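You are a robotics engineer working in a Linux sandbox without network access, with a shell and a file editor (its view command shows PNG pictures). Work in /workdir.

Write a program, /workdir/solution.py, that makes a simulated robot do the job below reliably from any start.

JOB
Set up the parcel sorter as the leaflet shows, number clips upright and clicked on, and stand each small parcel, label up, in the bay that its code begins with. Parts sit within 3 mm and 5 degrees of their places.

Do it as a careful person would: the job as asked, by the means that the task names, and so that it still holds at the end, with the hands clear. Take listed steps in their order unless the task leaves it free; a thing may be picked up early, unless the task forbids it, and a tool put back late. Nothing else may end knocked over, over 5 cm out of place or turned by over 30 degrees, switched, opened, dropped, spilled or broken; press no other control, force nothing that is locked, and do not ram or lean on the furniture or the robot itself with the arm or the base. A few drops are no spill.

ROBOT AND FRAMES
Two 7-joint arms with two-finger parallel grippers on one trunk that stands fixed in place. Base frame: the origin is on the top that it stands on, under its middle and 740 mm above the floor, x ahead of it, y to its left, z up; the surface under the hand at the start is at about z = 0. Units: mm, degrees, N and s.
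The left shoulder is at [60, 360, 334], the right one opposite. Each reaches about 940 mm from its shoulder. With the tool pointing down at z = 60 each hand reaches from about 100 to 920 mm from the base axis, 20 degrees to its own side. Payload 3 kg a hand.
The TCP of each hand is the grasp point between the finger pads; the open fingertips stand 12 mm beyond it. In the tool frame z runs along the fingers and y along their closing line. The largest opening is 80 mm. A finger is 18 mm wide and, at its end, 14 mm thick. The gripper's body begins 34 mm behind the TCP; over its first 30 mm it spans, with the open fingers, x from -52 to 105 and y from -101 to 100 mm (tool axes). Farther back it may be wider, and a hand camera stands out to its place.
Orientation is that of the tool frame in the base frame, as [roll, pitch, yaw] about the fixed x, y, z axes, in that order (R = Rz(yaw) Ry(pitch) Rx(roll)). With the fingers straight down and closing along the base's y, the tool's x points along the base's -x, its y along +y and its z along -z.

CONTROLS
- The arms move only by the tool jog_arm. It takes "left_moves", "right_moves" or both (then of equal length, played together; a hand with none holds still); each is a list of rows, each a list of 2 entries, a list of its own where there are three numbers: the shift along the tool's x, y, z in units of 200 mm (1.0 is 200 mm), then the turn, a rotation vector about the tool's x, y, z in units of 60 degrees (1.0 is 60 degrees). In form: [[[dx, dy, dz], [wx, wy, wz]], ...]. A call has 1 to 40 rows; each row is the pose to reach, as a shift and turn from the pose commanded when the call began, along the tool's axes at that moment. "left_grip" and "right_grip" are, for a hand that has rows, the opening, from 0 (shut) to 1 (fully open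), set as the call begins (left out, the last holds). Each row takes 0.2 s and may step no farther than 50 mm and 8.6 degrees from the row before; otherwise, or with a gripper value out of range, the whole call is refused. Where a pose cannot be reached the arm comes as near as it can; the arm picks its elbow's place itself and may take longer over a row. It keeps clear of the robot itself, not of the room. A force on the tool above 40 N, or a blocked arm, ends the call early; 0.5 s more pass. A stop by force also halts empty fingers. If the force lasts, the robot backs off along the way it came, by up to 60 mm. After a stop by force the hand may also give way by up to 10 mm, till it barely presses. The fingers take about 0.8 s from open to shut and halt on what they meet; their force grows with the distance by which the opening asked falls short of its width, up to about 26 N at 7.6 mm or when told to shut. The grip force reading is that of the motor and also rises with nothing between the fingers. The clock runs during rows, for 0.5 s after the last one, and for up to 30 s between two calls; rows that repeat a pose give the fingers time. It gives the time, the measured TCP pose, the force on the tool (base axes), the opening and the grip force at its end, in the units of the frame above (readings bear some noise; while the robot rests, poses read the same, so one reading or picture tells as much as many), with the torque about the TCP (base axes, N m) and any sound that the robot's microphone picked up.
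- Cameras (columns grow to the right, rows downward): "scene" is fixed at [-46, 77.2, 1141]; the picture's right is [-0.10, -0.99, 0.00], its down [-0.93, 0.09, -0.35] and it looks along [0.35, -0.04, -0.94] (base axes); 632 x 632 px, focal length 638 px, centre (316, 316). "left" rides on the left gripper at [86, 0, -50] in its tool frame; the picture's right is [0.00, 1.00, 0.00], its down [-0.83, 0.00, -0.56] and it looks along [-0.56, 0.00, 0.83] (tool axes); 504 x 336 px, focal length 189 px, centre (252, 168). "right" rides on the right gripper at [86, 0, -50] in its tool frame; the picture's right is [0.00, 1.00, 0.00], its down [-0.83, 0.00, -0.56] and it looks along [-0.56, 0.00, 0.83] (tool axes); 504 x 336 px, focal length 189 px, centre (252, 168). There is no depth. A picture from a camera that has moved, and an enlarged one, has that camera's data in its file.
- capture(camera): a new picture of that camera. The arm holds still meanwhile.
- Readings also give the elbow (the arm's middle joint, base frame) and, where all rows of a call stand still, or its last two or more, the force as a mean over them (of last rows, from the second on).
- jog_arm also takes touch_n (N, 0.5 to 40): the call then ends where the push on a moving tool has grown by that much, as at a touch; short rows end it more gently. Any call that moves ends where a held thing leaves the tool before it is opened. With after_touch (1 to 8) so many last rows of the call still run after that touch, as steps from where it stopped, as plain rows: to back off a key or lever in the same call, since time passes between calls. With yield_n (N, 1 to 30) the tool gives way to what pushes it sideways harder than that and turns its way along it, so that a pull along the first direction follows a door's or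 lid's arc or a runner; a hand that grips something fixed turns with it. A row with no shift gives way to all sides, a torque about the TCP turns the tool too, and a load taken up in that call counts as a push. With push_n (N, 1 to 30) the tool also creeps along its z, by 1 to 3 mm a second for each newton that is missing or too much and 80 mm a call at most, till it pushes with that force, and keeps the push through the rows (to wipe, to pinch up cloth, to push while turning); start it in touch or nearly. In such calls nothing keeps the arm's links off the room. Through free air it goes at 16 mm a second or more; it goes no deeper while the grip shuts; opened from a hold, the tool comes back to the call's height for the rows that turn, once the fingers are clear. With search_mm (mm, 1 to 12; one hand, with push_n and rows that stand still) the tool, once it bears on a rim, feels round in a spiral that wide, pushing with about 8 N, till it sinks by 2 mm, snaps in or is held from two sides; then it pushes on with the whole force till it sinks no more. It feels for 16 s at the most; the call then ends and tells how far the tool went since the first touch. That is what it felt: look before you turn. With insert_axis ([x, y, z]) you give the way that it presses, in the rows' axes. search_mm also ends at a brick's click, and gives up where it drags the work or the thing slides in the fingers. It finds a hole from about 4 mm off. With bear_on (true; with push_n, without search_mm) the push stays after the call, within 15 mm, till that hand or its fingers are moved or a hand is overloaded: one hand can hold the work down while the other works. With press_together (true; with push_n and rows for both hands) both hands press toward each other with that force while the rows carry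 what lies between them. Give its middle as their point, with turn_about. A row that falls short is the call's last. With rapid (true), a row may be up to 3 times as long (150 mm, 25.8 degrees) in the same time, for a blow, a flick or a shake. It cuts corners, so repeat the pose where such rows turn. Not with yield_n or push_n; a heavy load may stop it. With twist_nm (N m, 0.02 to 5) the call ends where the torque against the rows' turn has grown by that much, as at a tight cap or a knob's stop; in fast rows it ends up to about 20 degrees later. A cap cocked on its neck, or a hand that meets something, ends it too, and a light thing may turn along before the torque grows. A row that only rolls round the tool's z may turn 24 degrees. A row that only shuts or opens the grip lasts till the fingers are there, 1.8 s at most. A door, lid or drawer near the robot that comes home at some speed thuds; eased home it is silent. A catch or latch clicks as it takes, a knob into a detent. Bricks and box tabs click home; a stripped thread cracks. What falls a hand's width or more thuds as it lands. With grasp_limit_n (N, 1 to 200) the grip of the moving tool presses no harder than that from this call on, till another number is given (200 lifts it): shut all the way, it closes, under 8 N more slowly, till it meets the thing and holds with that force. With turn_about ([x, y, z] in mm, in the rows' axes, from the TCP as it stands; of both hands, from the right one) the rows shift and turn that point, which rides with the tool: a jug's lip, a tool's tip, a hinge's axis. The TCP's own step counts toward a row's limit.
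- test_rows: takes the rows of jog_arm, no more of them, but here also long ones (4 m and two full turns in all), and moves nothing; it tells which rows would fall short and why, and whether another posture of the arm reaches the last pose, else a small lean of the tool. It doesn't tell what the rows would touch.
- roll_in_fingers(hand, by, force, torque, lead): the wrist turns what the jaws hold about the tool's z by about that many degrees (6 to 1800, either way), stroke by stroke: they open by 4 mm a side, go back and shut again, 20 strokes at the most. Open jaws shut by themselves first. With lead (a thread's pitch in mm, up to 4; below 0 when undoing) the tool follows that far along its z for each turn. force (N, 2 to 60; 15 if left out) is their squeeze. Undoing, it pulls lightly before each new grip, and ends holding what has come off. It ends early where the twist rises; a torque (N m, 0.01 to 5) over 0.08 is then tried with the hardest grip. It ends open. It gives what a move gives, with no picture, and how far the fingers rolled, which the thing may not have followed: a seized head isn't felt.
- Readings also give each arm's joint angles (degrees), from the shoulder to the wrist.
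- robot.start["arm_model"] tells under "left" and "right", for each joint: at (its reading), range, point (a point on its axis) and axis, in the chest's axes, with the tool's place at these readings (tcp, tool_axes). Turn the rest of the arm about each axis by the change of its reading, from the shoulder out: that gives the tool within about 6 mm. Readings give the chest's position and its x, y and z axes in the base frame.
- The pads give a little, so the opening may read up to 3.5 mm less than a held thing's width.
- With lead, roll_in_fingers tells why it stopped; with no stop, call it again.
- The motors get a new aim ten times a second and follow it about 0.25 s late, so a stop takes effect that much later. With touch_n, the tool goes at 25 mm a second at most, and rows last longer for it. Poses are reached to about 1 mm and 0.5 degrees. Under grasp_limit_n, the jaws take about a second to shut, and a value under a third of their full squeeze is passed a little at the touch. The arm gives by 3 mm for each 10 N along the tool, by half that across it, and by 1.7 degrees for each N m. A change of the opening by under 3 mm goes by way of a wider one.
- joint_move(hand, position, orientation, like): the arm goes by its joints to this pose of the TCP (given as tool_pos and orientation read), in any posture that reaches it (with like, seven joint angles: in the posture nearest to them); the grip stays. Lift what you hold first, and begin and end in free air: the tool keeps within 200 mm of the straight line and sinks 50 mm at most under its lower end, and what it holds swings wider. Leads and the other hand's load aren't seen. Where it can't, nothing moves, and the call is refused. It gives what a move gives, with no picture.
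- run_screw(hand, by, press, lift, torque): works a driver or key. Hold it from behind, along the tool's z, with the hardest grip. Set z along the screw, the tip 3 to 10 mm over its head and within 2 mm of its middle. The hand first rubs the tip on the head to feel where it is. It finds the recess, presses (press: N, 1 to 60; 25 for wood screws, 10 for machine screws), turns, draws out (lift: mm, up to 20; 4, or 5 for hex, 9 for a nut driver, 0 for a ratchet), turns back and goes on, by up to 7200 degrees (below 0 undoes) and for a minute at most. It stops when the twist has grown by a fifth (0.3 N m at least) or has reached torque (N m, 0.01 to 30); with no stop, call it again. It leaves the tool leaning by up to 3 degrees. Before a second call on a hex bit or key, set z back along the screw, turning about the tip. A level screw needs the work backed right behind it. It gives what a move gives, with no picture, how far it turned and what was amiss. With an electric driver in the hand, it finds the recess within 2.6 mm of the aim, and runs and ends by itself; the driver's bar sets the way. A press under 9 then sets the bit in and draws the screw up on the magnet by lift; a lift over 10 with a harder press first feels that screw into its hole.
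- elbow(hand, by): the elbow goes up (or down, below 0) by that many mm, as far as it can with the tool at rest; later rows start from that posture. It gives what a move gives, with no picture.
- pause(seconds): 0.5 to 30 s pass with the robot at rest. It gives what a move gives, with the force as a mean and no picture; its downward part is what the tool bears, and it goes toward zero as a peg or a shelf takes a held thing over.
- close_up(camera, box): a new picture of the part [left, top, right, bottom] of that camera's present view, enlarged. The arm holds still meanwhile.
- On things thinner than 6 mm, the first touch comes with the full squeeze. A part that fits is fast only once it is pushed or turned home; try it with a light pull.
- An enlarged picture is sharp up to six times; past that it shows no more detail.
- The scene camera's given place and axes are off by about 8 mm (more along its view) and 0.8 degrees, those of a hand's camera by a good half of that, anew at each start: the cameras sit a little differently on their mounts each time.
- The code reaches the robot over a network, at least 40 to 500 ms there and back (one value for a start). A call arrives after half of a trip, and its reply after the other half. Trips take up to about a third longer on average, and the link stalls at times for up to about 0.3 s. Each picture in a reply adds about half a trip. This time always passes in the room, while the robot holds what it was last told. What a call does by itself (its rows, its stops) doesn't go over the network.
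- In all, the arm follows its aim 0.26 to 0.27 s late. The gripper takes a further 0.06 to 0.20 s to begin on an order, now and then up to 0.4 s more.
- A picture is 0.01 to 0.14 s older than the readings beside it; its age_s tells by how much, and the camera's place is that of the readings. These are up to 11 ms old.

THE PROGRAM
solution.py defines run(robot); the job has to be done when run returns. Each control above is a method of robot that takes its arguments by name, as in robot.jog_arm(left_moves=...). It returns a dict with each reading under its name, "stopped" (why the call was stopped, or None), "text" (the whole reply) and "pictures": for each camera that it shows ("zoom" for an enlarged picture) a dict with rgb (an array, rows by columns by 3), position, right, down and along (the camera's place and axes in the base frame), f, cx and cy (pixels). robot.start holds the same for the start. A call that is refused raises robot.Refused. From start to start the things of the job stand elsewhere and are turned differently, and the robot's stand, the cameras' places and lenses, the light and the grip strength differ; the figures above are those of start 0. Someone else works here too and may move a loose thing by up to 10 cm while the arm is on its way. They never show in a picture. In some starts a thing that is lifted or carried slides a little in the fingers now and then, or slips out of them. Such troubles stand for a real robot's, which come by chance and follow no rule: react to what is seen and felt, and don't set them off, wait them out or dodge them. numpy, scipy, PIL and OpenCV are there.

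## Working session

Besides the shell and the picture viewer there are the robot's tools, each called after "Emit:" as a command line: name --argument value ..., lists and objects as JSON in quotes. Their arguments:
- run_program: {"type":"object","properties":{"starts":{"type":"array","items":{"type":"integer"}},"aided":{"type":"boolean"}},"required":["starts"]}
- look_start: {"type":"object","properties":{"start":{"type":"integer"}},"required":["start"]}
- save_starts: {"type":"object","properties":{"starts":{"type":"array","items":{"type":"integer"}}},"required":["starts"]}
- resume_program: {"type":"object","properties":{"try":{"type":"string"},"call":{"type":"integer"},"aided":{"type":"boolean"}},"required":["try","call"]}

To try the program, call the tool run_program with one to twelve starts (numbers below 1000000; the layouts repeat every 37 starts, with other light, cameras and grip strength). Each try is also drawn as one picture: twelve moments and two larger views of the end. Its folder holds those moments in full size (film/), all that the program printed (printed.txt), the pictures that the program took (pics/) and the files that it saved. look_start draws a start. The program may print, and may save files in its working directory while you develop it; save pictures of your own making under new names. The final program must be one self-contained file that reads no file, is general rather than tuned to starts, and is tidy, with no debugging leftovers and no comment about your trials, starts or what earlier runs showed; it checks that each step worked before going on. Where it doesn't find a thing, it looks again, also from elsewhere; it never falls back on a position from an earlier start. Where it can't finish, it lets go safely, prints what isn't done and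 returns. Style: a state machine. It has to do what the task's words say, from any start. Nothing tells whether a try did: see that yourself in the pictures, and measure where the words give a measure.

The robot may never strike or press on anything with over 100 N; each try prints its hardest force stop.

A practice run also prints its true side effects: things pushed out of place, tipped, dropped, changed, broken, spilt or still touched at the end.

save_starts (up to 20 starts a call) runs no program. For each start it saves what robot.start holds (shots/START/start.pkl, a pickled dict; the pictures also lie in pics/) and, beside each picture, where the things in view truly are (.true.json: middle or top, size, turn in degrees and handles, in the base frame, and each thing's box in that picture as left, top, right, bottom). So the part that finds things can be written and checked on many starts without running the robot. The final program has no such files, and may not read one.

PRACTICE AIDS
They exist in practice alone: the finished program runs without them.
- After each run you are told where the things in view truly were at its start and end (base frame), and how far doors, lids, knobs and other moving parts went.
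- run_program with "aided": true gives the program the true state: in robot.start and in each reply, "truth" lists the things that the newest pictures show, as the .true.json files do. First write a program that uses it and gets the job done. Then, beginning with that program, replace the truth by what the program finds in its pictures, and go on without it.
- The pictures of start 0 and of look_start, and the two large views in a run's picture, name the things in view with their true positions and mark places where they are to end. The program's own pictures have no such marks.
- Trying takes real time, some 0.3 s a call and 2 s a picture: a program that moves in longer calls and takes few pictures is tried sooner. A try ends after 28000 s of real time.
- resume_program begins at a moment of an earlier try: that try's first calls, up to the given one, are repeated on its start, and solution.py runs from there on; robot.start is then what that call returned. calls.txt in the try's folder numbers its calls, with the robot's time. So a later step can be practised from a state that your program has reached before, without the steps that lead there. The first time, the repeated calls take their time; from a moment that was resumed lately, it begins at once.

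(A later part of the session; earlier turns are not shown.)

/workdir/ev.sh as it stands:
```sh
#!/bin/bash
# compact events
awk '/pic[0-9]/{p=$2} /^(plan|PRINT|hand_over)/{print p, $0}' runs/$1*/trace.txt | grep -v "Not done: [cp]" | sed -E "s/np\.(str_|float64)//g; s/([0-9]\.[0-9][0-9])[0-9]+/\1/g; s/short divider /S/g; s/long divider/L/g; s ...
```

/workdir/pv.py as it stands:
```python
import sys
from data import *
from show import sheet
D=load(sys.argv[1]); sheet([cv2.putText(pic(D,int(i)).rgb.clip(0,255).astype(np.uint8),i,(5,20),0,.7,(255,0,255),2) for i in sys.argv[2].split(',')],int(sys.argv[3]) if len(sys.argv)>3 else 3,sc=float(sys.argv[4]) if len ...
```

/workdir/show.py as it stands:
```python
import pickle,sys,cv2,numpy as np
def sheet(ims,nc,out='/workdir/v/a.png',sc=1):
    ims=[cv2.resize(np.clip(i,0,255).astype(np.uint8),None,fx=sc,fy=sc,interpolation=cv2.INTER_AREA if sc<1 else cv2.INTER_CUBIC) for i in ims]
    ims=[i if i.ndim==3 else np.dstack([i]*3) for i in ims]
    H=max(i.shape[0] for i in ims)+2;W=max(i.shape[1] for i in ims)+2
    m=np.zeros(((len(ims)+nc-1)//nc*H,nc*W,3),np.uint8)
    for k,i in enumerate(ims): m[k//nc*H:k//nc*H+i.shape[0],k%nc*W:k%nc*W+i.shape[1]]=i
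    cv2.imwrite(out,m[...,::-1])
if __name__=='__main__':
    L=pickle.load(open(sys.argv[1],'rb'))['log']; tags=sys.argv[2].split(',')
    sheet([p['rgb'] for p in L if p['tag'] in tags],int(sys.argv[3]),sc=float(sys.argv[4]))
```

Emit:
run_program --starts '[238,239,240,241,242,243,244,245,246,247,248,249]'

```text
start 238: the program ran to its end; ended at 1204 s after 780 calls; force stops 0; side effects: none; picture: runs/052_start238/film.png
truly, at the start (base frame, mm): short divider middle [296.0, 352.0, 22.0], turned 0.0 degrees; short divider middle [296.0, 314.0, 22.0], turned 0.0 degrees; short divider middle [296.0, 276.0, 22.0], turned 0.0 degrees; short divider middle [296.0, 238.0, 22.0], turned 0.0 degrees; long divider middle [466.0, 5.0, 22.0], turned -90.0 degrees; small parcel middle [423.0, -437.0, 31.0], turned -30.0 degrees; small parcel middle [540.0, -376.0, 36.0], turned -149.0 degrees; small parcel middle [137.0, -199.0, 28.0], turned 21.0 degrees; small parcel middle [465.0, -271.0, 34.0], turned 23.0 degrees; small parcel middle [359.0, -266.0, 29.0], turned -107.0 degrees; small parcel middle [216.0, -375.0, 38.0], turned 110.0 degrees; number clip middle [572.0, 411.0, 10.0], turned -174.0 degrees; number clip middle [440.0, 243.0, 10.0], turned 38.0 degrees; number clip middle [178.0, 10.0, 10.0], turned 134.0 degrees; number clip middle [587.0, 310.0, 10.0], turned 59.0 degrees; number clip middle [522.0, 364.0, 10.0], turned -155.0 degrees
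truly, at the end (base frame, mm): short divider middle [311.0, -152.0, 24.0], turned 0.0 degrees; short divider middle [311.0, -47.0, 24.0], turned 0.0 degrees; short divider middle [311.0, 58.0, 24.0], turned 0.0 degrees; short divider middle [312.0, 163.0, 24.0], turned 0.0 degrees; long divider middle [311.0, 6.0, 24.0], turned -90.0 degrees; small parcel middle [348.0, 109.0, 37.0], turned -90.0 degrees; small parcel middle [347.0, 5.0, 42.0], turned -90.0 degrees; small parcel middle [347.0, -101.0, 34.0], turned -90.0 degrees; small parcel middle [276.0, 110.0, 40.0], turned -90.0 degrees; small parcel middle [274.0, 5.0, 35.0], turned -90.0 degrees; small parcel middle [276.0, -101.0, 44.0], turned -90.0 degrees; number clip middle [388.0, 138.0, 52.0], turned -90.0 degrees; number clip middle [388.0, 33.0, 52.0], turned -90.0 degrees; number clip middle [388.0, -72.0, 52.0], turned -90.0 degrees; number clip middle [234.0, 138.0, 52.0], turned -90.0 degrees; number clip middle [234.0, 33.0, 52.0], turned -89.0 degrees
Setback: parcel 1 slipped out of the fingers.
off p1:1.5 p5:1.5
calls 780 pics 139 t 1204.0

start 239: the program ran to its end; ended at 1049 s after 729 calls; force stops 0; side effects: none; picture: runs/052_start239/film.png
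truly, at the start (base frame, mm): short divider middle [296.0, 502.0, 22.0], turned 0.0 degrees; short divider middle [296.0, 464.0, 22.0], turned 0.0 degrees; short divider middle [296.0, 426.0, 22.0], turned 0.0 degrees; short divider middle [296.0, 388.0, 22.0], turned 0.0 degrees; long divider middle [466.0, 155.0, 22.0], turned -90.0 degrees; small parcel middle [318.0, -245.0, 31.0], turned -156.0 degrees; small parcel middle [185.0, -77.0, 36.0], turned -122.0 degrees; small parcel middle [110.0, 133.0, 28.0], turned -69.0 degrees; small parcel middle [471.0, -118.0, 34.0], turned 56.0 degrees; small parcel middle [204.0, -269.0, 29.0], turned -167.0 degrees; small parcel middle [94.0, -159.0, 38.0], turned -94.0 degrees; number clip middle [452.0, 556.0, 10.0], turned 64.0 degrees; number clip middle [506.0, 554.0, 10.0], turned -22.0 degrees; number clip middle [445.0, 360.0, 10.0], turned -15.0 degrees; number clip middle [413.0, 244.0, 10.0], turned 138.0 degrees; number clip middle [182.0, 264.0, 10.0], turned 74.0 degrees
truly, at the end (base frame, mm): short divider middle [311.0, -2.0, 24.0], turned 0.0 degrees; short divider middle [311.0, 103.0, 24.0], turned 0.0 degrees; short divider middle [311.0, 208.0, 24.0], turned 0.0 degrees; short divider middle [311.0, 313.0, 24.0], turned 0.0 degrees; long divider middle [311.0, 155.0, 24.0], turned -90.0 degrees; small parcel middle [346.0, 260.0, 37.0], turned -90.0 degrees; small parcel middle [348.0, 155.0, 42.0], turned -90.0 degrees; small parcel middle [347.0, 51.0, 34.0], turned -90.0 degrees; small parcel middle [275.0, 260.0, 40.0], turned -90.0 degrees; small parcel middle [274.0, 155.0, 35.0], turned -90.0 degrees; small parcel middle [275.0, 49.0, 44.0], turned -90.0 degrees; number clip middle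 [388.0, 288.0, 52.0], turned -90.0 degrees; number clip middle [388.0, 183.0, 52.0], turned -90.0 degrees; number clip middle [388.0, 78.0, 52.0], turned -90.0 degrees; number clip middle [234.0, 288.0, 52.0], turned -90.0 degrees; number clip middle [234.0, 183.0, 52.0], turned -90.0 degrees
Setback: the hand met something on its way to parcel 5.
off p2:1.6
calls 729 pics 129 t 1049.1

start 240: the program ran to its end; ended at 1454 s after 888 calls; force stops 0; side effects: none; picture: runs/052_start240/film.png
truly, at the start (base frame, mm): short divider middle [296.0, 102.0, 22.0], turned 0.0 degrees; short divider middle [296.0, 64.0, 22.0], turned 0.0 degrees; short divider middle [296.0, 26.0, 22.0], turned 0.0 degrees; short divider middle [296.0, -12.0, 22.0], turned 0.0 degrees; long divider middle [466.0, -245.0, 22.0], turned -90.0 degrees; small parcel middle [426.0, -753.0, 31.0], turned 88.0 degrees; small parcel middle [566.0, -643.0, 36.0], turned 16.0 degrees; small parcel middle [521.0, -537.0, 28.0], turned 169.0 degrees; small parcel middle [196.0, -471.0, 34.0], turned -34.0 degrees; small parcel middle [404.0, -529.0, 29.0], turned 157.0 degrees; small parcel middle [208.0, -598.0, 38.0], turned -102.0 degrees; number clip middle [445.0, 115.0, 10.0], turned 141.0 degrees; number clip middle [453.0, 182.0, 10.0], turned -69.0 degrees; number clip middle [428.0, -157.0, 10.0], turned 174.0 degrees; number clip middle [430.0, -196.0, 10.0], turned 28.0 degrees; number clip middle [418.0, 4.0, 10.0], turned -86.0 degrees
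truly, at the end (base frame, mm): short divider middle [311.0, -403.0, 24.0], turned 0.0 degrees; short divider middle [311.0, -298.0, 24.0], turned 0.0 degrees; short divider middle [310.0, -193.0, 24.0], turned 0.0 degrees; short divider middle [310.0, -88.0, 24.0], turned 0.0 degrees; long divider middle [311.0, -246.0, 24.0], turned -90.0 degrees; small parcel middle [346.0, -140.0, 37.0], turned -90.0 degrees; small parcel middle [347.0, -245.0, 42.0], turned -90.0 degrees; small parcel middle [345.0, -350.0, 34.0], turned -90.0 degrees; small parcel middle [275.0, -139.0, 40.0], turned -90.0 degrees; small parcel middle [274.0, -244.0, 35.0], turned -90.0 degrees; small parcel middle [275.0, -351.0, 44.0], turned -90.0 degrees; number clip middle [388.0, -112.0, 52.0], turned -90.0 degrees; number clip middle [388.0, -217.0, 52.0], turned -90.0 degrees; number clip middle [388.0, -322.0, 52.0], turned -90.0 degrees; number clip middle [234.0, -112.0, 52.0], turned -90.0 degrees; number clip middle [234.0, -217.0, 52.0], turned -90.0 degrees
Setback: clip 3 slipped out of the fingers.
Setback: clip 5 slipped out of the fingers.
Setback: clip 6 slipped out of the fingers.
Setback: there is no clear way for the right arm.
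off p5:1.6
calls 888 pics 164 t 1453.8

start 241: the program ran to its end; ended at 1438 s after 861 calls; force stops 0; side effects: none; picture: runs/052_start241/film.png
truly, at the start (base frame, mm): short divider middle [296.0, 402.0, 22.0], turned 0.0 degrees; short divider middle [296.0, 364.0, 22.0], turned 0.0 degrees; short divider middle [296.0, 326.0, 22.0], turned 0.0 degrees; short divider middle [296.0, 288.0, 22.0], turned 0.0 degrees; long divider middle [466.0, 55.0, 22.0], turned -90.0 degrees; small parcel middle [368.0, -307.0, 31.0], turned 170.0 degrees; small parcel middle [520.0, -395.0, 36.0], turned 17.0 degrees; small parcel middle [107.0, -155.0, 28.0], turned 175.0 degrees; small parcel middle [385.0, -206.0, 34.0], turned -178.0 degrees; small parcel middle [526.0, -257.0, 29.0], turned 79.0 degrees; small parcel middle [190.0, -278.0, 38.0], turned 168.0 degrees; number clip middle [430.0, 324.0, 10.0], turned -85.0 degrees; number clip middle [424.0, -29.0, 10.0], turned 84.0 degrees; number clip middle [462.0, 265.0, 10.0], turned -126.0 degrees; number clip middle [488.0, 333.0, 10.0], turned -40.0 degrees; number clip middle [506.0, 409.0, 10.0], turned 44.0 degrees
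truly, at the end (base frame, mm): short divider middle [311.0, -102.0, 24.0], turned -180.0 degrees; short divider middle [312.0, 3.0, 24.0], turned 0.0 degrees; short divider middle [311.0, 108.0, 24.0], turned 0.0 degrees; short divider middle [311.0, 213.0, 24.0], turned 0.0 degrees; long divider middle [312.0, 55.0, 24.0], turned -90.0 degrees; small parcel middle [347.0, 160.0, 37.0], turned -90.0 degrees; small parcel middle [348.0, 56.0, 42.0], turned -90.0 degrees; small parcel middle [346.0, -50.0, 34.0], turned -90.0 degrees; small parcel middle [275.0, 159.0, 40.0], turned -90.0 degrees; small parcel middle [275.0, 56.0, 35.0], turned -90.0 degrees; small parcel middle [276.0, -49.0, 44.0], turned -90.0 degrees; number clip middle [388.0, 188.0, 52.0], turned -90.0 degrees; number clip middle [388.0, 83.0, 52.0], turned -90.0 degrees; number clip middle [388.0, -22.0, 52.0], turned -90.0 degrees; number clip middle [234.0, 188.0, 52.0], turned -90.0 degrees; number clip middle [234.0, 83.0, 52.0], turned -90.0 degrees
Setback: parcel 5 slipped out of the fingers.
Setback: parcel 6 does not go into its place.
off p4:1.3 p5:1.6
calls 861 pics 148 t 1437.7

start 242: the program ran to its end; ended at 1296 s after 708 calls; force stops 0; side effects: none; picture: runs/052_start242/film.png
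truly, at the start (base frame, mm): short divider middle [296.0, 102.0, 22.0], turned 0.0 degrees; short divider middle [296.0, 64.0, 22.0], turned 0.0 degrees; short divider middle [296.0, 26.0, 22.0], turned 0.0 degrees; short divider middle [296.0, -12.0, 22.0], turned 0.0 degrees; long divider middle [466.0, -245.0, 22.0], turned -90.0 degrees; small parcel middle [378.0, -682.0, 31.0], turned -105.0 degrees; small parcel middle [530.0, -687.0, 36.0], turned -132.0 degrees; small parcel middle [189.0, -499.0, 28.0], turned -88.0 degrees; small parcel middle [528.0, -529.0, 34.0], turned -137.0 degrees; small parcel middle [340.0, -505.0, 29.0], turned -50.0 degrees; small parcel middle [189.0, -686.0, 38.0], turned 51.0 degrees; number clip middle [405.0, 3.0, 10.0], turned 174.0 degrees; number clip middle [438.0, 106.0, 10.0], turned -44.0 degrees; number clip middle [571.0, 145.0, 10.0], turned -158.0 degrees; number clip middle [445.0, -38.0, 10.0], turned 173.0 degrees; number clip middle [418.0, -189.0, 10.0], turned -1.0 degrees
truly, at the end (base frame, mm): short divider middle [311.0, -403.0, 24.0], turned 0.0 degrees; short divider middle [311.0, -298.0, 24.0], turned 0.0 degrees; short divider middle [311.0, -193.0, 24.0], turned 0.0 degrees; short divider middle [311.0, -88.0, 24.0], turned 0.0 degrees; long divider middle [311.0, -246.0, 24.0], turned -90.0 degrees; small parcel middle [346.0, -140.0, 37.0], turned -90.0 degrees; small parcel middle [348.0, -244.0, 42.0], turned -90.0 degrees; small parcel middle [346.0, -349.0, 34.0], turned -90.0 degrees; small parcel middle [275.0, -139.0, 40.0], turned -90.0 degrees; small parcel middle [274.0, -245.0, 35.0], turned -90.0 degrees; small parcel middle [276.0, -351.0, 44.0], turned -90.0 degrees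; number clip middle [388.0, -112.0, 52.0], turned -90.0 degrees; number clip middle [388.0, -217.0, 52.0], turned -90.0 degrees; number clip middle [388.0, -322.0, 52.0], turned -90.0 degrees; number clip middle [234.0, -112.0, 52.0], turned -90.0 degrees; number clip middle [234.0, -217.0, 52.0], turned -90.0 degrees
off p2:1.6
calls 708 pics 117 t 1296.0

start 243: the program ran to its end; ended at 1246 s after 817 calls; force stops 0; side effects: none; picture: runs/052_start243/film.png
truly, at the start (base frame, mm): short divider middle [296.0, -98.0, 22.0], turned 0.0 degrees; short divider middle [296.0, -136.0, 22.0], turned 0.0 degrees; short divider middle [296.0, -174.0, 22.0], turned 0.0 degrees; short divider middle [296.0, -212.0, 22.0], turned 0.0 degrees; long divider middle [466.0, -445.0, 22.0], turned -90.0 degrees; small parcel middle [348.0, -865.0, 31.0], turned -44.0 degrees; small parcel middle [558.0, -818.0, 36.0], turned -9.0 degrees; small parcel middle [254.0, -694.0, 28.0], turned -8.0 degrees; small parcel middle [528.0, -691.0, 34.0], turned -171.0 degrees; small parcel middle [60.0, -619.0, 29.0], turned 166.0 degrees; small parcel middle [186.0, -965.0, 38.0], turned -21.0 degrees; number clip middle [431.0, -239.0, 10.0], turned 125.0 degrees; number clip middle [440.0, -83.0, 10.0], turned 74.0 degrees; number clip middle [435.0, -184.0, 10.0], turned -117.0 degrees; number clip middle [178.0, -184.0, 10.0], turned 117.0 degrees; number clip middle [509.0, -206.0, 10.0], turned 76.0 degrees
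truly, at the end (base frame, mm): short divider middle [311.0, -602.0, 24.0], turned -180.0 degrees; short divider middle [312.0, -497.0, 24.0], turned 0.0 degrees; short divider middle [312.0, -392.0, 24.0], turned 0.0 degrees; short divider middle [311.0, -287.0, 24.0], turned 0.0 degrees; long divider middle [311.0, -445.0, 24.0], turned -90.0 degrees; small parcel middle [347.0, -341.0, 37.0], turned -90.0 degrees; small parcel middle [348.0, -445.0, 42.0], turned -90.0 degrees; small parcel middle [347.0, -549.0, 34.0], turned -90.0 degrees; small parcel middle [275.0, -340.0, 40.0], turned -90.0 degrees; small parcel middle [275.0, -446.0, 35.0], turned -90.0 degrees; small parcel middle [276.0, -551.0, 44.0], turned -90.0 degrees; number clip middle [388.0, -312.0, 52.0], turned -90.0 degrees; number clip middle [388.0, -417.0, 52.0], turned -90.0 degrees; number clip middle [388.0, -522.0, 52.0], turned -90.0 degrees; number clip middle [234.0, -312.0, 52.0], turned -90.0 degrees; number clip middle [234.0, -417.0, 52.0], turned -90.0 degrees
Setback: the fingers did not shut on clip 4.
off p2:2.0
calls 817 pics 149 t 1245.5

start 244: the program ran to its end; ended at 1465 s after 1041 calls; force stops 0; side effects: none; picture: runs/052_start244/film.png
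truly, at the start (base frame, mm): short divider middle [246.0, 152.0, 22.0], turned 0.0 degrees; short divider middle [246.0, 114.0, 22.0], turned 0.0 degrees; short divider middle [246.0, 76.0, 22.0], turned 0.0 degrees; short divider middle [246.0, 38.0, 22.0], turned 0.0 degrees; long divider middle [416.0, -195.0, 22.0], turned -90.0 degrees; small parcel middle [315.0, -697.0, 31.0], turned -136.0 degrees; small parcel middle [518.0, -610.0, 36.0], turned 57.0 degrees; small parcel middle [272.0, -581.0, 28.0], turned -99.0 degrees; small parcel middle [169.0, -485.0, 34.0], turned -59.0 degrees; small parcel middle [523.0, -492.0, 29.0], turned -18.0 degrees; number clip middle [456.0, -91.0, 10.0], turned -121.0 degrees; number clip middle [376.0, 87.0, 10.0], turned 148.0 degrees; number clip middle [365.0, -267.0, 10.0], turned -31.0 degrees; number clip middle [372.0, -20.0, 10.0], turned -49.0 degrees; number clip middle [576.0, 52.0, 10.0], turned -152.0 degrees; number clip middle [496.0, 208.0, 10.0], turned -175.0 degrees
truly, at the end (base frame, mm): short divider middle [261.0, -353.0, 24.0], turned 0.0 degrees; short divider middle [261.0, -248.0, 24.0], turned 0.0 degrees; short divider middle [261.0, -143.0, 24.0], turned 0.0 degrees; short divider middle [262.0, -38.0, 24.0], turned 0.0 degrees; long divider middle [262.0, -195.0, 24.0], turned -90.0 degrees; small parcel middle [297.0, -90.0, 37.0], turned -90.0 degrees; small parcel middle [298.0, -195.0, 42.0], turned -90.0 degrees; small parcel middle [296.0, -301.0, 34.0], turned -90.0 degrees; small parcel middle [225.0, -89.0, 40.0], turned -90.0 degrees; small parcel middle [224.0, -195.0, 35.0], turned -90.0 degrees; small parcel middle [225.0, -300.0, 44.0], turned -90.0 degrees;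 number clip middle [338.0, -62.0, 52.0], turned -90.0 degrees; number clip middle [338.0, -167.0, 52.0], turned -90.0 degrees; number clip middle [338.0, -272.0, 52.0], turned -90.0 degrees; number clip middle [184.0, -62.0, 52.0], turned -90.0 degrees; number clip middle [184.0, -167.0, 52.0], turned -90.0 degrees
Setback: clip 5 slipped out of the fingers.
solution.py:2410: UserWarning: Gimbal lock detected. Setting third angle to zero since it is not possible to uniquely determine all angles.
  say(n,*[show(x) for x in a],'->',show(r),'cpu%.1f'%(time.process_time()-t))
Setback: clip 5 slipped out of the fingers.
Setback: clip 6 does not go into its place.
off p2:1.4
calls 1041 pics 179 t 1465.4

start 245: the program ran to its end; ended at 1732 s after 1061 calls; force stops 1, the hardest at 40 N; side effects: none; picture: runs/052_start245/film.png
truly, at the start (base frame, mm): short divider middle [296.0, 402.0, 22.0], turned 0.0 degrees; short divider middle [296.0, 364.0, 22.0], turned 0.0 degrees; short divider middle [296.0, 326.0, 22.0], turned 0.0 degrees; short divider middle [296.0, 288.0, 22.0], turned 0.0 degrees; long divider middle [466.0, 55.0, 22.0], turned -90.0 degrees; small parcel middle [384.0, -248.0, 31.0], turned 81.0 degrees; small parcel middle [525.0, -385.0, 36.0], turned -4.0 degrees; small parcel middle [147.0, -20.0, 28.0], turned 164.0 degrees; small parcel middle [521.0, -243.0, 34.0], turned 112.0 degrees; small parcel middle [222.0, -157.0, 29.0], turned 145.0 degrees; small parcel middle [196.0, -290.0, 38.0], turned -68.0 degrees; number clip middle [403.0, 367.0, 10.0], turned -84.0 degrees; number clip middle [464.0, 367.0, 10.0], turned 84.0 degrees; number clip middle [457.0, 295.0, 10.0], turned -130.0 degrees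; number clip middle [434.0, 453.0, 10.0], turned 143.0 degrees; number clip middle [498.0, 433.0, 10.0], turned -56.0 degrees
truly, at the end (base frame, mm): short divider middle [311.0, -103.0, 24.0], turned 0.0 degrees; short divider middle [311.0, 3.0, 24.0], turned 0.0 degrees; short divider middle [310.0, 108.0, 24.0], turned 0.0 degrees; short divider middle [311.0, 213.0, 24.0], turned 0.0 degrees; long divider middle [423.0, 82.0, 3.0], turned -92.0 degrees; small parcel middle [347.0, 160.0, 37.0], turned -90.0 degrees; small parcel middle [347.0, 55.0, 42.0], turned -90.0 degrees; small parcel middle [346.0, -51.0, 34.0], turned -90.0 degrees; small parcel middle [275.0, 160.0, 40.0], turned -90.0 degrees; small parcel middle [274.0, 55.0, 35.0], turned -90.0 degrees; small parcel middle [275.0, -50.0, 44.0], turned -90.0 degrees; number clip middle [388.0, 188.0, 52.0], turned -90.0 degrees; number clip middle [388.0, 83.0, 52.0], turned -90.0 degrees; number clip middle [388.0, -22.0, 52.0], turned -90.0 degrees; number clip middle [234.0, 188.0, 52.0], turned -90.0 degrees; number clip middle [234.0, 83.0, 52.0], turned -90.0 degrees
Setback: short divider 2 slipped out of the fingers.
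Setback: long divider slipped out of the fingers.
Setback: long divider is not to be seen.
Setback: long divider is not where it was.
Setback: the hand met something on its way to long divider.
Setback: the fingers did not shut on long divider.
Setback: the hand met something on its way to long divider.
Setback: long divider slipped out of the fingers.
Setback: clip 2 slipped out of the fingers.
Setback: the fingers did not shut on clip 2.
Setback: clip 2 is not where it was.
Setback: clip 2 slipped out of the fingers.
Setback: there is no way to move clip 2.
Not done: long divider.
off p3:1.6 p5:1.6 p6:1.7
calls 1061 pics 243 t 1732.1

start 246: the program ran to its end; ended at 1160 s after 604 calls; force stops 0; side effects: none; picture: runs/052_start246/film.png
truly, at the start (base frame, mm): short divider middle [296.0, 302.0, 22.0], turned 0.0 degrees; short divider middle [296.0, 264.0, 22.0], turned 0.0 degrees; short divider middle [296.0, 226.0, 22.0], turned 0.0 degrees; short divider middle [296.0, 188.0, 22.0], turned 0.0 degrees; long divider middle [466.0, -45.0, 22.0], turned -90.0 degrees; small parcel middle [447.0, -295.0, 31.0], turned -2.0 degrees; small parcel middle [308.0, -586.0, 36.0], turned 172.0 degrees; small parcel middle [212.0, -289.0, 28.0], turned 92.0 degrees; small parcel middle [543.0, -449.0, 34.0], turned -35.0 degrees; small parcel middle [92.0, -196.0, 29.0], turned -41.0 degrees; small parcel middle [226.0, -449.0, 38.0], turned 103.0 degrees; number clip middle [436.0, 116.0, 10.0], turned -103.0 degrees; number clip middle [460.0, 170.0, 10.0], turned -56.0 degrees; number clip middle [606.0, 250.0, 10.0], turned -120.0 degrees; number clip middle [410.0, 175.0, 10.0], turned -150.0 degrees; number clip middle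 [424.0, 306.0, 10.0], turned -153.0 degrees
truly, at the end (base frame, mm): short divider middle [311.0, -203.0, 24.0], turned 0.0 degrees; short divider middle [311.0, -98.0, 24.0], turned 0.0 degrees; short divider middle [311.0, 7.0, 24.0], turned 0.0 degrees; short divider middle [311.0, 112.0, 24.0], turned 0.0 degrees; long divider middle [311.0, -45.0, 24.0], turned -90.0 degrees; small parcel middle [347.0, 59.0, 37.0], turned -90.0 degrees; small parcel middle [347.0, -45.0, 42.0], turned -90.0 degrees; small parcel middle [346.0, -150.0, 34.0], turned -89.0 degrees; small parcel middle [275.0, 60.0, 40.0], turned -90.0 degrees; small parcel middle [273.0, -45.0, 35.0], turned -90.0 degrees; small parcel middle [276.0, -150.0, 44.0], turned -90.0 degrees; number clip middle [388.0, 88.0, 52.0], turned -90.0 degrees; number clip middle [388.0, -17.0, 52.0], turned -90.0 degrees; number clip middle [234.0, 88.0, 52.0], turned -90.0 degrees; number clip middle [234.0, -17.0, 52.0], turned -90.0 degrees; number clip middle [234.0, -122.0, 52.0], turned -90.0 degrees
Setback: short divider 1 slipped out of the fingers.
off p5:1.9
calls 604 pics 116 t 1159.5

start 247: the program ran to its end; ended at 1382 s after 735 calls; force stops 0; side effects: none; picture: runs/052_start247/film.png
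truly, at the start (base frame, mm): short divider middle [296.0, 2.0, 22.0], turned 0.0 degrees; short divider middle [296.0, -36.0, 22.0], turned 0.0 degrees; short divider middle [296.0, -74.0, 22.0], turned 0.0 degrees; short divider middle [296.0, -112.0, 22.0], turned 0.0 degrees; long divider middle [466.0, -345.0, 22.0], turned -90.0 degrees; small parcel middle [265.0, -688.0, 31.0], turned 95.0 degrees; small parcel middle [72.0, -736.0, 36.0], turned -57.0 degrees; small parcel middle [109.0, -538.0, 28.0], turned -77.0 degrees; small parcel middle [582.0, -580.0, 34.0], turned -63.0 degrees; small parcel middle [367.0, -607.0, 29.0], turned 66.0 degrees; small parcel middle [422.0, -754.0, 38.0], turned 58.0 degrees; number clip middle [162.0, -183.0, 10.0], turned -166.0 degrees; number clip middle [486.0, 16.0, 10.0], turned -170.0 degrees; number clip middle [417.0, -254.0, 10.0], turned -79.0 degrees; number clip middle [431.0, -352.0, 10.0], turned 84.0 degrees; number clip middle [411.0, -109.0, 10.0], turned 10.0 degrees
truly, at the end (base frame, mm): short divider middle [312.0, -502.0, 24.0], turned 0.0 degrees; short divider middle [312.0, -397.0, 24.0], turned 0.0 degrees; short divider middle [312.0, -292.0, 24.0], turned 0.0 degrees; short divider middle [311.0, -187.0, 24.0], turned 0.0 degrees; long divider middle [312.0, -344.0, 24.0], turned -90.0 degrees; small parcel middle [348.0, -240.0, 37.0], turned -90.0 degrees; small parcel middle [347.0, -345.0, 42.0], turned -90.0 degrees; small parcel middle [346.0, -450.0, 34.0], turned -90.0 degrees; small parcel middle [276.0, -241.0, 40.0], turned -90.0 degrees; small parcel middle [274.0, -344.0, 35.0], turned -90.0 degrees; small parcel middle [275.0, -451.0, 44.0], turned -90.0 degrees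; number clip middle [388.0, -212.0, 52.0], turned -90.0 degrees; number clip middle [388.0, -317.0, 52.0], turned -90.0 degrees; number clip middle [388.0, -422.0, 52.0], turned -90.0 degrees; number clip middle [234.0, -212.0, 52.0], turned -89.0 degrees; number clip middle [234.0, -317.0, 52.0], turned -90.0 degrees
Setback: the fingers did not shut on clip 4.
off p4:1.3 p5:1.7
calls 735 pics 126 t 1381.8

start 248: the program ran to its end; ended at 1225 s after 766 calls; force stops 0; side effects: none; picture: runs/052_start248/film.png
truly, at the start (base frame, mm): short divider middle [246.0, 402.0, 22.0], turned 0.0 degrees; short divider middle [246.0, 364.0, 22.0], turned 0.0 degrees; short divider middle [246.0, 326.0, 22.0], turned 0.0 degrees; short divider middle [246.0, 288.0, 22.0], turned 0.0 degrees; long divider middle [416.0, 55.0, 22.0], turned -90.0 degrees; small parcel middle [225.0, -207.0, 31.0], turned 72.0 degrees; small parcel middle [430.0, -248.0, 36.0], turned -95.0 degrees; small parcel middle [101.0, 71.0, 28.0], turned 17.0 degrees; small parcel middle [306.0, -350.0, 34.0], turned 60.0 degrees; small parcel middle [81.0, -192.0, 29.0], turned -102.0 degrees; small parcel middle [539.0, -421.0, 38.0], turned 152.0 degrees; number clip middle [400.0, 288.0, 10.0], turned -156.0 degrees; number clip middle [450.0, 382.0, 10.0], turned -5.0 degrees; number clip middle [452.0, 201.0, 10.0], turned -129.0 degrees; number clip middle [369.0, 108.0, 10.0], turned 101.0 degrees; number clip middle [580.0, 391.0, 10.0], turned 106.0 degrees
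truly, at the end (base frame, mm): short divider middle [261.0, -102.0, 24.0], turned 0.0 degrees; short divider middle [261.0, 3.0, 24.0], turned 0.0 degrees; short divider middle [261.0, 108.0, 24.0], turned 0.0 degrees; short divider middle [261.0, 213.0, 24.0], turned 0.0 degrees; long divider middle [261.0, 56.0, 24.0], turned -90.0 degrees; small parcel middle [297.0, 160.0, 37.0], turned -90.0 degrees; small parcel middle [298.0, 55.0, 42.0], turned -90.0 degrees; small parcel middle [297.0, -50.0, 34.0], turned -89.0 degrees; small parcel middle [226.0, 159.0, 40.0], turned -90.0 degrees; small parcel middle [225.0, 55.0, 35.0], turned -90.0 degrees; small parcel middle [226.0, -51.0, 44.0], turned -90.0 degrees; number clip middle [338.0, 188.0, 52.0], turned -90.0 degrees; number clip middle [338.0, 83.0, 52.0], turned -90.0 degrees; number clip middle [338.0, -22.0, 52.0], turned -90.0 degrees; number clip middle [184.0, 188.0, 52.0], turned -90.0 degrees; number clip middle [184.0, 83.0, 52.0], turned -90.0 degrees
Setback: clip 6 slipped out of the fingers.
Setback: parcel 2 slipped out of the fingers.
Setback: the left arm does not reach parcel 3.
Setback: parcel 3 slipped out of the fingers.
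off p2:1.3
calls 766 pics 149 t 1224.9

start 249: the program ran to its end; ended at 1198 s after 807 calls; force stops 0; side effects: none; picture: runs/052_start249/film.png
truly, at the start (base frame, mm): short divider middle [296.0, 302.0, 22.0], turned 0.0 degrees; short divider middle [296.0, 264.0, 22.0], turned 0.0 degrees; short divider middle [296.0, 226.0, 22.0], turned 0.0 degrees; short divider middle [296.0, 188.0, 22.0], turned 0.0 degrees; long divider middle [466.0, -45.0, 22.0], turned -90.0 degrees; small parcel middle [431.0, -461.0, 31.0], turned -42.0 degrees; small parcel middle [573.0, -452.0, 36.0], turned 142.0 degrees; small parcel middle [52.0, -172.0, 28.0], turned -25.0 degrees; small parcel middle [530.0, -348.0, 34.0], turned -12.0 degrees; small parcel middle [325.0, -344.0, 29.0], turned 53.0 degrees; small parcel middle [209.0, -426.0, 38.0], turned 160.0 degrees; number clip middle [513.0, 217.0, 10.0], turned -29.0 degrees; number clip middle [178.0, 118.0, 10.0], turned -149.0 degrees; number clip middle [440.0, 283.0, 10.0], turned -128.0 degrees; number clip middle [179.0, 48.0, 10.0], turned -61.0 degrees; number clip middle [433.0, 138.0, 10.0], turned 39.0 degrees
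truly, at the end (base frame, mm): short divider middle [312.0, -202.0, 24.0], turned 0.0 degrees; short divider middle [312.0, -97.0, 24.0], turned 0.0 degrees; short divider middle [312.0, 8.0, 24.0], turned 0.0 degrees; short divider middle [312.0, 113.0, 24.0], turned 0.0 degrees; long divider middle [312.0, -45.0, 24.0], turned -90.0 degrees; small parcel middle [347.0, 60.0, 37.0], turned -90.0 degrees; small parcel middle [347.0, -45.0, 42.0], turned -90.0 degrees; small parcel middle [347.0, -150.0, 34.0], turned -90.0 degrees; small parcel middle [275.0, 60.0, 40.0], turned -89.0 degrees; small parcel middle [274.0, -45.0, 35.0], turned -90.0 degrees; small parcel middle [275.0, -151.0, 44.0], turned -90.0 degrees; number clip middle [388.0, 88.0, 52.0], turned -90.0 degrees; number clip middle [388.0, -17.0, 52.0], turned -90.0 degrees; number clip middle [388.0, -122.0, 52.0], turned -90.0 degrees; number clip middle [234.0, 88.0, 52.0], turned -90.0 degrees; number clip middle [234.0, -17.0, 52.0], turned -90.0 degrees
Setback: short divider 3 slipped out of the fingers.
Setback: parcel 5 slipped out of the fingers.
Setback: parcel 6 slipped out of the fingers.
Setback: parcel 4 is not where it was.
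off p5:1.8
calls 807 pics 158 t 1198.1
```

```bash
cd /workdir && ./ev.sh 052_start245 | sed -n 7,45p; grep -n "above 40\|force on the tool was\|over 40\|stopped in" runs/052_start245/trace.txt | cut -c1-210 | head -12
```

```text
pic47 plan S4 -> TS4 left grasp P[ 0. 0. 21.][180. -25. 180.] cost 7.3 pick 5.6 open 23 put 1.1 open 13 
pic49 plan L -> TL left grasp P[ 0. 0. 12.][180. 0. 0.] cost 2.7 pick 2.5 open 17 put 0.0 open 13 
pic50 L slipped out of the fingers.
pic55 NOTE sta [380.9 18.1 23.3 0. -0. 90. ] {ends: -0.05, rim: 0.14}
pic55 NOTE lyi [426.7 70.2 3.4 -74.6 -69.3 64.2] {notch: -0.09, shape: 0.42}
pic60 NOTE sta [380.8 13.2 23.4 0.1 -0.1 90. ] {ends: 0.02, rim: 0.15}
pic60 NOTE lyi [426.6 71.2 3.5 67.5 62.8 68.2] {notch: -0.10, shape: 0.43}
pic65 NOTE sta [239.8 154.1 23.8 0. -0.1 89.9] {ends: 0.26, rim: 0.23}
pic65 NOTE lyi [263.9 110.1 5.1 -49.1 -52.3 77.3] {notch: 0.21, shape: 0.06}
pic70 NOTE sta [636.9 -32.9 22.9 0.7 -0.7 92. ] {ends: 0.11, rim: -0.10}
pic70 NOTE lyi [555.6 -31.7 7.8 -60.8 -64.4 73. ] {notch: -0.17, shape: 0.27}
pic75 NOTE sta [636.3 -34. 18.6 0.3 -0.3 91.9] {ends: 0.16, rim: -0.11}
pic75 NOTE lyi [ 550.5 9.7 14.2 -100.5 -102.9 40.7] {notch: -0.08, shape: 0.42}
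pic80 NOTE sta [626.2 132.4 36.5 3.3 -0.4 165.4] {ends: 0.03, rim: -0.14}
pic80 NOTE lyi [ 547.8 119.3 16.4 -101.6 -104.1 39.1] {notch: -0.07, shape: 0.27}
pic85 NOTE sta [ 475.1 -143.5 39.2 -12. 0.5 173.4] {ends: 0.23, rim: -0.14}
pic85 NOTE lyi [550.2 -21. 28.3 19.8 20.3 89.3] {notch: -0.21, shape: 0.29}
pic90 NOTE sta [380.8 123.1 23.8 0.1 -0.1 90. ] {ends: -0.09, rim: 0.10}
pic90 NOTE lyi [430.7 125.9 4.3 -76.1 -71.1 62.6] {notch: -0.23, shape: 0.32}
pic95 NOTE sta [381.4 -24.4 21.9 -0. 0. 89.9] {ends: -0.14, rim: 0.13}
pic95 NOTE lyi [277.5 -12.6 0.6 82.3 82.7 60.4] {notch: 0.14, shape: 0.11}
pic100 NOTE sta [239.7 53.4 23.5 0. -0.1 90. ] {ends: 0.31, rim: 0.40}
pic100 NOTE lyi [276.3 109.4 7.5 70.1 68.1 69.9] {notch: 0.32, shape: 0.12}
pic105 NOTE sta [259.9 346.6 1.8 2.8 -2.7 91.9] {ends: -0.00, rim: 0.01}
pic105 NOTE lyi [249.6 250.7 0.6 -0. 101.5 145.4] {notch: -0.09, shape: 0.03}
pic105 L is not to be seen.
pic110 NOTE sta [381.5 75.9 23.9 0. -0. 90.1] {ends: -0.04, rim: 0.22}
pic110 NOTE lyi [426. 54.7 2.8 -71.9 -67. 65.7] {notch: 0.64, shape: 0.51}
pic110 plan L -> TL right grasp None cost 9.3 pick 5.4 open 5 put 5.4 open 5 
pic112 plan L -> TL right grasp P[162. -11. -0.][ 90. 0. 180.] cost 6.1 pick 5.6 open 48 put 0.9 open 80 
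pic113 L is not where it was.
pic114 plan L -> TL left grasp P[162. -11. -0.][ 90. 0. 180.] cost 7.9 pick 7.4 open 48 put 0.1 open 80 
pic115 the hand met something on its way to L.
pic116 plan L -> TL left grasp P[162. -11. 0.][-90. 0. 0.] cost 9.6 pick 9.2 open 48 put 0.0 open 80 
pic117 the fingers did not shut on L.
pic118 plan L -> TL right grasp P[162. -13. -0.][ 90. 0. -165.] cost 10.7 pick 10.1 open 48 put 0.9 open 80 
pic119 the hand met something on its way to L.
pic121 L slipped out of the fingers.
pic124 plan clip 1 -> Tclip 1 left grasp P[0. 0. 8.5][180. 0. 90.] cost 2.7 pick 1.8 open 46 put 0.5 open 36 
141:  #122 t157 jog_a r [295.7 325.9 102.8] w 0.2 F [-0.2 -0.1 -0.1] M [-3  0  0]  stopped in row 7 (right hand): the held thing left the tool; the commanded pose is now the measured one  [65 47  8 82 -7 51 75]
367:  #312 t398 jog_a l [465.6  55.4 107.7] w 0.0 F [ 0.2 -0.2  0. ] M [-3 -1  1]  stopped in row 7 (left hand): the held thing left the tool; the commanded pose is now the measured one  [ 34  16   3 136  -2  2
555:  #467 t817 jog_a r [ 425.3 -129.4   15.3] w 4.0 F [-0.1 -0.2  0.2] M [-3 -1  0] {'touch_n': 8} stopped in row 3 (right hand): the force on the tool changed by as much as was asked; the commanded pose now l
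584:  #486 t848 jog_a l [439.8 236.4  28.5] w 48.1 F [-0.1 -0.2  1.2] M [-2  3  2] {'touch_n': 5} stopped in row 16 (left hand): the force on the tool changed by as much as was asked; the commanded pose now l  
607:  #501 t871 jog_a l [439.5 238.6  12.6] w 30.7 F [ 0.4 -0.2 -0.2] M [-2  5  0] {'left_grip': 0.6} stopped in row 1 (left hand): the force on the tool passed its limit at 40 N (the readings are from after th
624:  #514 t900 jog_a r [438.2 233.9  29.2] w 47.7 F [3.1 0.8 1.8] M [-5  7 -6] {'touch_n': 5} stopped in row 16 (right hand): the force on the tool changed by as much as was asked; the commanded pose now   [ 6
```

```bash
cd /workdir && sed -n '363,368p;549,662p' runs/052_start245/trace.txt | grep -v "joint [lr]" | cut -c1-175; python pv.py 052_start245 51,53,54,106,111,112,113,115,117,119,121,122 4 0.7
```

```text
  #309 t393 jog_a l [465.2  55.1  37.4] w 17.3 F [0.4 0.7 0.2] M [ 3 -4  1] {'touch_n': 5}   
  #310 t394 jog_a l [465.2  55.2  33.9] w 17.3 F [0.3 0.2 0.2] M [-1  2 -4] {'touch_n': 5}   
  #311 t395 jog_a l [465.3  55.2  34. ] w 5.0 F [-0.3  0.   0.2] M [ 6  2 -2] {'left_grip': 0.0}   
held_pose left P[ 0.1  0.  12. ][180.   -0.1   0. ] -> P[ 0.1  0.  12. ][180.   -0.1   0. ] cpu0.0
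  #312 t398 jog_a l [465.6  55.4 107.7] w 0.0 F [ 0.2 -0.2  0. ] M [-3 -1  1]  stopped in row 7 (left hand): the held thing left the tool; the commanded pose is now the measur
take SETBACK long divider slipped out of the fingers
  #461 t808 jog_a r [ 425.2 -133.1   95. ] w 4.1 F [0.4 0.8 1. ] M [ 3 -1  3] {'right_grip': 0.0625}   
  #462 t811 jog_a r [ 426.2 -133.6   19.8] w 4.1 F [ 0.1 -0.2  0.6] M [ 0  0 -4] {'touch_n': 5}   
  #463 t813 jog_a r [ 425.9 -133.3   17.2] w 4.1 F [ 0.8  1.1 -0.1] M [ 0  1 -4]    
  #464 t814 jog_a r [ 425.7 -133.5   15.4] w 4.1 F [ 0.8  0.  -0.8] M [ 0  1 -2]    
  #465 t815 jog_a r [ 425.7 -133.5   15.2] w 3.9 F [-1.6 -1.7  5.8] M [-1 -9 -3]    
  #466 t816 jog_a r [ 425.7 -133.5   15.3] w 3.9 F [-1.6 -0.1  3.7] M [-4 -6 -2]    
  #467 t817 jog_a r [ 425.3 -129.4   15.3] w 4.0 F [-0.1 -0.2  0.2] M [-3 -1  0] {'touch_n': 8} stopped in row 3 (right hand): the force on the tool changed by as much as was 
  #468 t818 jog_a r [ 425.9 -132.8   15.2] w 4.0 F [0.4 1.5 1.5] M [-3  0  3]    
  #469 t820 jog_a r [ 424.2 -133.9   92.3] w 4.0 F [0.3 0.2 0.7] M [ 1  1 -1]    
push T(long divider right grasp None cost 9.3 pick 5.4 open 5 put 5.4 open 5 goal P[428.6  89.6   2.5][-90.   -0.   85.9]) -> None cpu0.1
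  #470 t822 jog_a r [ 424.4 -133.9   92.2] w 80.0 F [-0.3  0.5  0.1] M [ 4 -4  0] {'right_grip': 1.0}   
  #471 pic112 close_up
confirm right long divider -> True cpu0.0
plan long divider -> T(long divider right grasp P[162. -11.  -0.][ 90.   0. 180.] cost 6.1 pick 5.6 open 48 put 0.9 open 80 goal P[400.   0. 380.][ -45.    0. -120.]) cpu0.7
  #475 pic113 close_up
confirm right long divider -> True cpu0.0
take SETBACK long divider is not where it was
PRINT Setback: long divider is not where it was.
  #476 t828 jog_a r [441.2 256.1  92. ] w 80.0 F [-0.6  0.  -0.2] M [ 1 -1  0] {'right_grip': 1.0}   
  #477 t829 jog_a r [440.9 256.   93. ] w 80.0 F [0.3 0.6 0.8] M [-3  1  2]    
  #479 pic114 close_up
confirm right long divider -> True cpu0.0
measure  -> None cpu0.1
plan long divider -> T(long divider left grasp P[162. -11.  -0.][ 90.   0. 180.] cost 7.9 pick 7.4 open 48 put 0.1 open 80 goal P[400.   0. 380.][-45.   0.  60.]) cpu0.6
  #484 pic115 close_up
confirm left long divider -> True cpu0.0
  #485 t844 jog_a l [438.9 236.5  91.8] w 47.8 F [ 0.  -0.3 -0.5] M [ 1 -3 -2] {'left_grip': 0.6}   
  #486 t848 jog_a l [439.8 236.4  28.5] w 48.1 F [-0.1 -0.2  1.2] M [-2  3  2] {'touch_n': 5} stopped in row 16 (left hand): the force on the tool changed by as much as was as
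take SETBACK the hand met something on its way to long divider
PRINT Setback: the hand met something on its way to long divider.
  #487 t849 jog_a l [439.8 236.4  28.5] w 48.1 F [ 1.4 -0.3  0.5] M [-2  6  1] {'left_grip': 0.6012500000000001}   
  #488 t851 jog_a l [438.7 236.7  90.5] w 48.0 F [-0.3  0.   0.3] M [-4 -1 -2]    
  #489 t852 jog_a l [438.9 236.6  90.5] w 79.7 F [-0.2 -0.5 -0.1] M [ 0 -1  0] {'left_grip': 1.0}   
  #491 pic116 close_up
confirm left long divider -> True cpu0.0
measure  -> None cpu0.1
plan long divider -> T(long divider left grasp P[162. -11.   0.][-90.   0.   0.] cost 9.6 pick 9.2 open 48 put 0.0 open 80 goal P[330.   0. 250.][-45.   0.  60.]) cpu0.6
  #493 pic117 close_up
confirm left long divider -> True cpu0.0
  #494 t860 jog_a l [440.1 238.6  91.5] w 47.9 F [ 0.2  0.6 -1.3] M [0 2 2] {'left_grip': 0.6}   
  #495 t864 jog_a l [439.7 238.5  16.2] w 47.9 F [0.3 0.5 0. ] M [ 2  0 -1] {'touch_n': 5}   
  #496 t865 jog_a l [439.7 238.3  13.8] w 47.9 F [-0.2  0.2  0.2] M [-1  1  1]    
  #497 t866 jog_a l [439.7 238.5  12.5] w 48.0 F [-1.1 -0.6  2.5] M [ 0 -4 -1]    
  #498 t868 jog_a l [439.7 238.5  12.5] w 48.0 F [-4.1  1.2 11.1] M [ 0  2 -3]    
  #499 t868 jog_a l [439.7 238.5  12.6] w 47.8 F [-0.4  0.2  0.5] M [-2 -1  1]    
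  #500 t870 jog_a l [439.7 238.5  12.5] w 0.2 F [-0.3  0.  -0.7] M [ 1  0 -1] {'left_grip': 0.0}   
take SETBACK the fingers did not shut on long divider
PRINT Setback: the fingers did not shut on long divider.
  #501 t871 jog_a l [439.5 238.6  12.6] w 30.7 F [ 0.4 -0.2 -0.2] M [-2  5  0] {'left_grip': 0.6} stopped in row 1 (left hand): the force on the tool passed its limit at 40 N 
  #502 t873 jog_a l [439.  238.8  91.7] w 30.7 F [0.8 0.3 0. ] M [ 1 -2  0]    
  #503 t874 jog_a l [439.2 238.7  91.6] w 79.9 F [ 1.  -0.5  0.7] M [3 1 1] {'left_grip': 1.0}   
  #505 pic118 close_up
confirm left long divider -> True cpu0.0
measure  -> None cpu0.1
plan long divider -> T(long divider right grasp P[162. -13.  -0.][  90.    0. -165.] cost 10.7 pick 10.1 open 48 put 0.9 open 80 goal P[400.   0. 380.][ -44.   -10.5 -115.7]) 
  #512 pic119 close_up
confirm right long divider -> True cpu0.0
  #513 t896 jog_a r [437.  233.6  93.6] w 48.2 F [-0.8 -1.   0.4] M [-1 -1  1] {'right_grip': 0.6}   
  #514 t900 jog_a r [438.2 233.9  29.2] w 47.7 F [3.1 0.8 1.8] M [-5  7 -6] {'touch_n': 5} stopped in row 16 (right hand): the force on the tool changed by as much as was aske
take SETBACK the hand met something on its way to long divider
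PRINT Setback: the hand met something on its way to long divider.
  #515 t901 jog_a r [438.2 234.   29.3] w 47.7 F [3.  0.  0.3] M [-3  4 -2] {'right_grip': 0.6}   
  #516 t903 jog_a r [436.5 233.7  92.4] w 48.1 F [ 0.1  0.3 -0.2] M [ 2 -2  0]    
  #517 t904 jog_a r [436.6 233.8  92.6] w 79.8 F [-0.1 -0.1 -0.5] M [0 4 4] {'right_grip': 1.0}   
  #519 pic120 close_up
confirm right long divider -> True cpu0.0
measure  -> None cpu0.1
clear_away long divider P[387.8 188.3  52. ][ -0.  -0. -90.] -> T(long divider right grasp P[162. -13.   0.][-90.   0.  15.] cost 29.3 pick 11.7 open 48 put 0.1 open 44 goal P
  #521 pic121 close_up
confirm right long divider -> True cpu0.0
  #522 t918 jog_a r [437.5 236.2  93.8] w 47.9 F [ 0.9 -0.1 -0.3] M [-1  2 -1] {'right_grip': 0.6}   
  #523 t922 jog_a r [437.5 236.3  18.3] w 47.9 F [ 0.1 -0.1  0.7] M [-1 -1 -2] {'touch_n': 5}   
  #524 t923 jog_a r [437.6 236.1  16.1] w 47.9 F [-0.3  0.4  1. ] M [-3 -2  1]    
  #525 t924 jog_a r [437.5 236.   14.2] w 47.9 F [-1.8 -0.7  1.4] M [-2 -5  0]    
  #526 t926 jog_a r [437.5 236.   14.2] w 47.9 F [-2.4 -3.5  7.7] M [-3  2  1]    
  #527 t926 jog_a r [437.5 236.   14.2] w 47.9 F [ 0.  -0.9  3. ] M [ 1 -4  1]    
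  #528 t928 jog_a r [437.7 236.5  14.2] w 34.9 F [-0.1 -0.8  3. ] M [-3  2 -3] {'right_grip': 0.0}   
held_pose right P[-153.5    0.    52.7][90.  14.8 -0. ] -> P[-153.5    0.    52.7][90.  14.8 -0. ] cpu0.0
  #529 t930 jog_a r [437.4 236.1  91.3] w 34.9 F [-0.2 -0.3  0. ] M [ 1  2 -3]    
take T(long divider right grasp P[162. -13.   0.][-90.   0.  15.] cost 29.3 pick 11.7 open 48 put 0.1 open 44 goal P[ 420.  -600.     2.5][-90.   0. -45.]) -> None cpu0.1
put SETBACK long divider slipped out of the fingers
PRINT Setback: long divider slipped out of the fingers.
  #531 t933 jog_a r [375.1 232.6 190.7] w 0.4 F [ 0.4 -1.6 -0.2] M [ 0 -3 -1]    
  #532 t934 jog_a r [375.1 232.6 190.5] w 79.8 F [ 0.5 -0.9 -0.8] M [4 0 3] {'right_grip': 1.0}   
  #536 pic122 close_up
confirm left clip 1 -> True cpu0.0
  #537 pic123 close_up
confirm left clip 2 -> True cpu0.0
  #538 pic124 close_up
confirm left clip 3 -> True cpu0.0
measure  -> None cpu0.2
```

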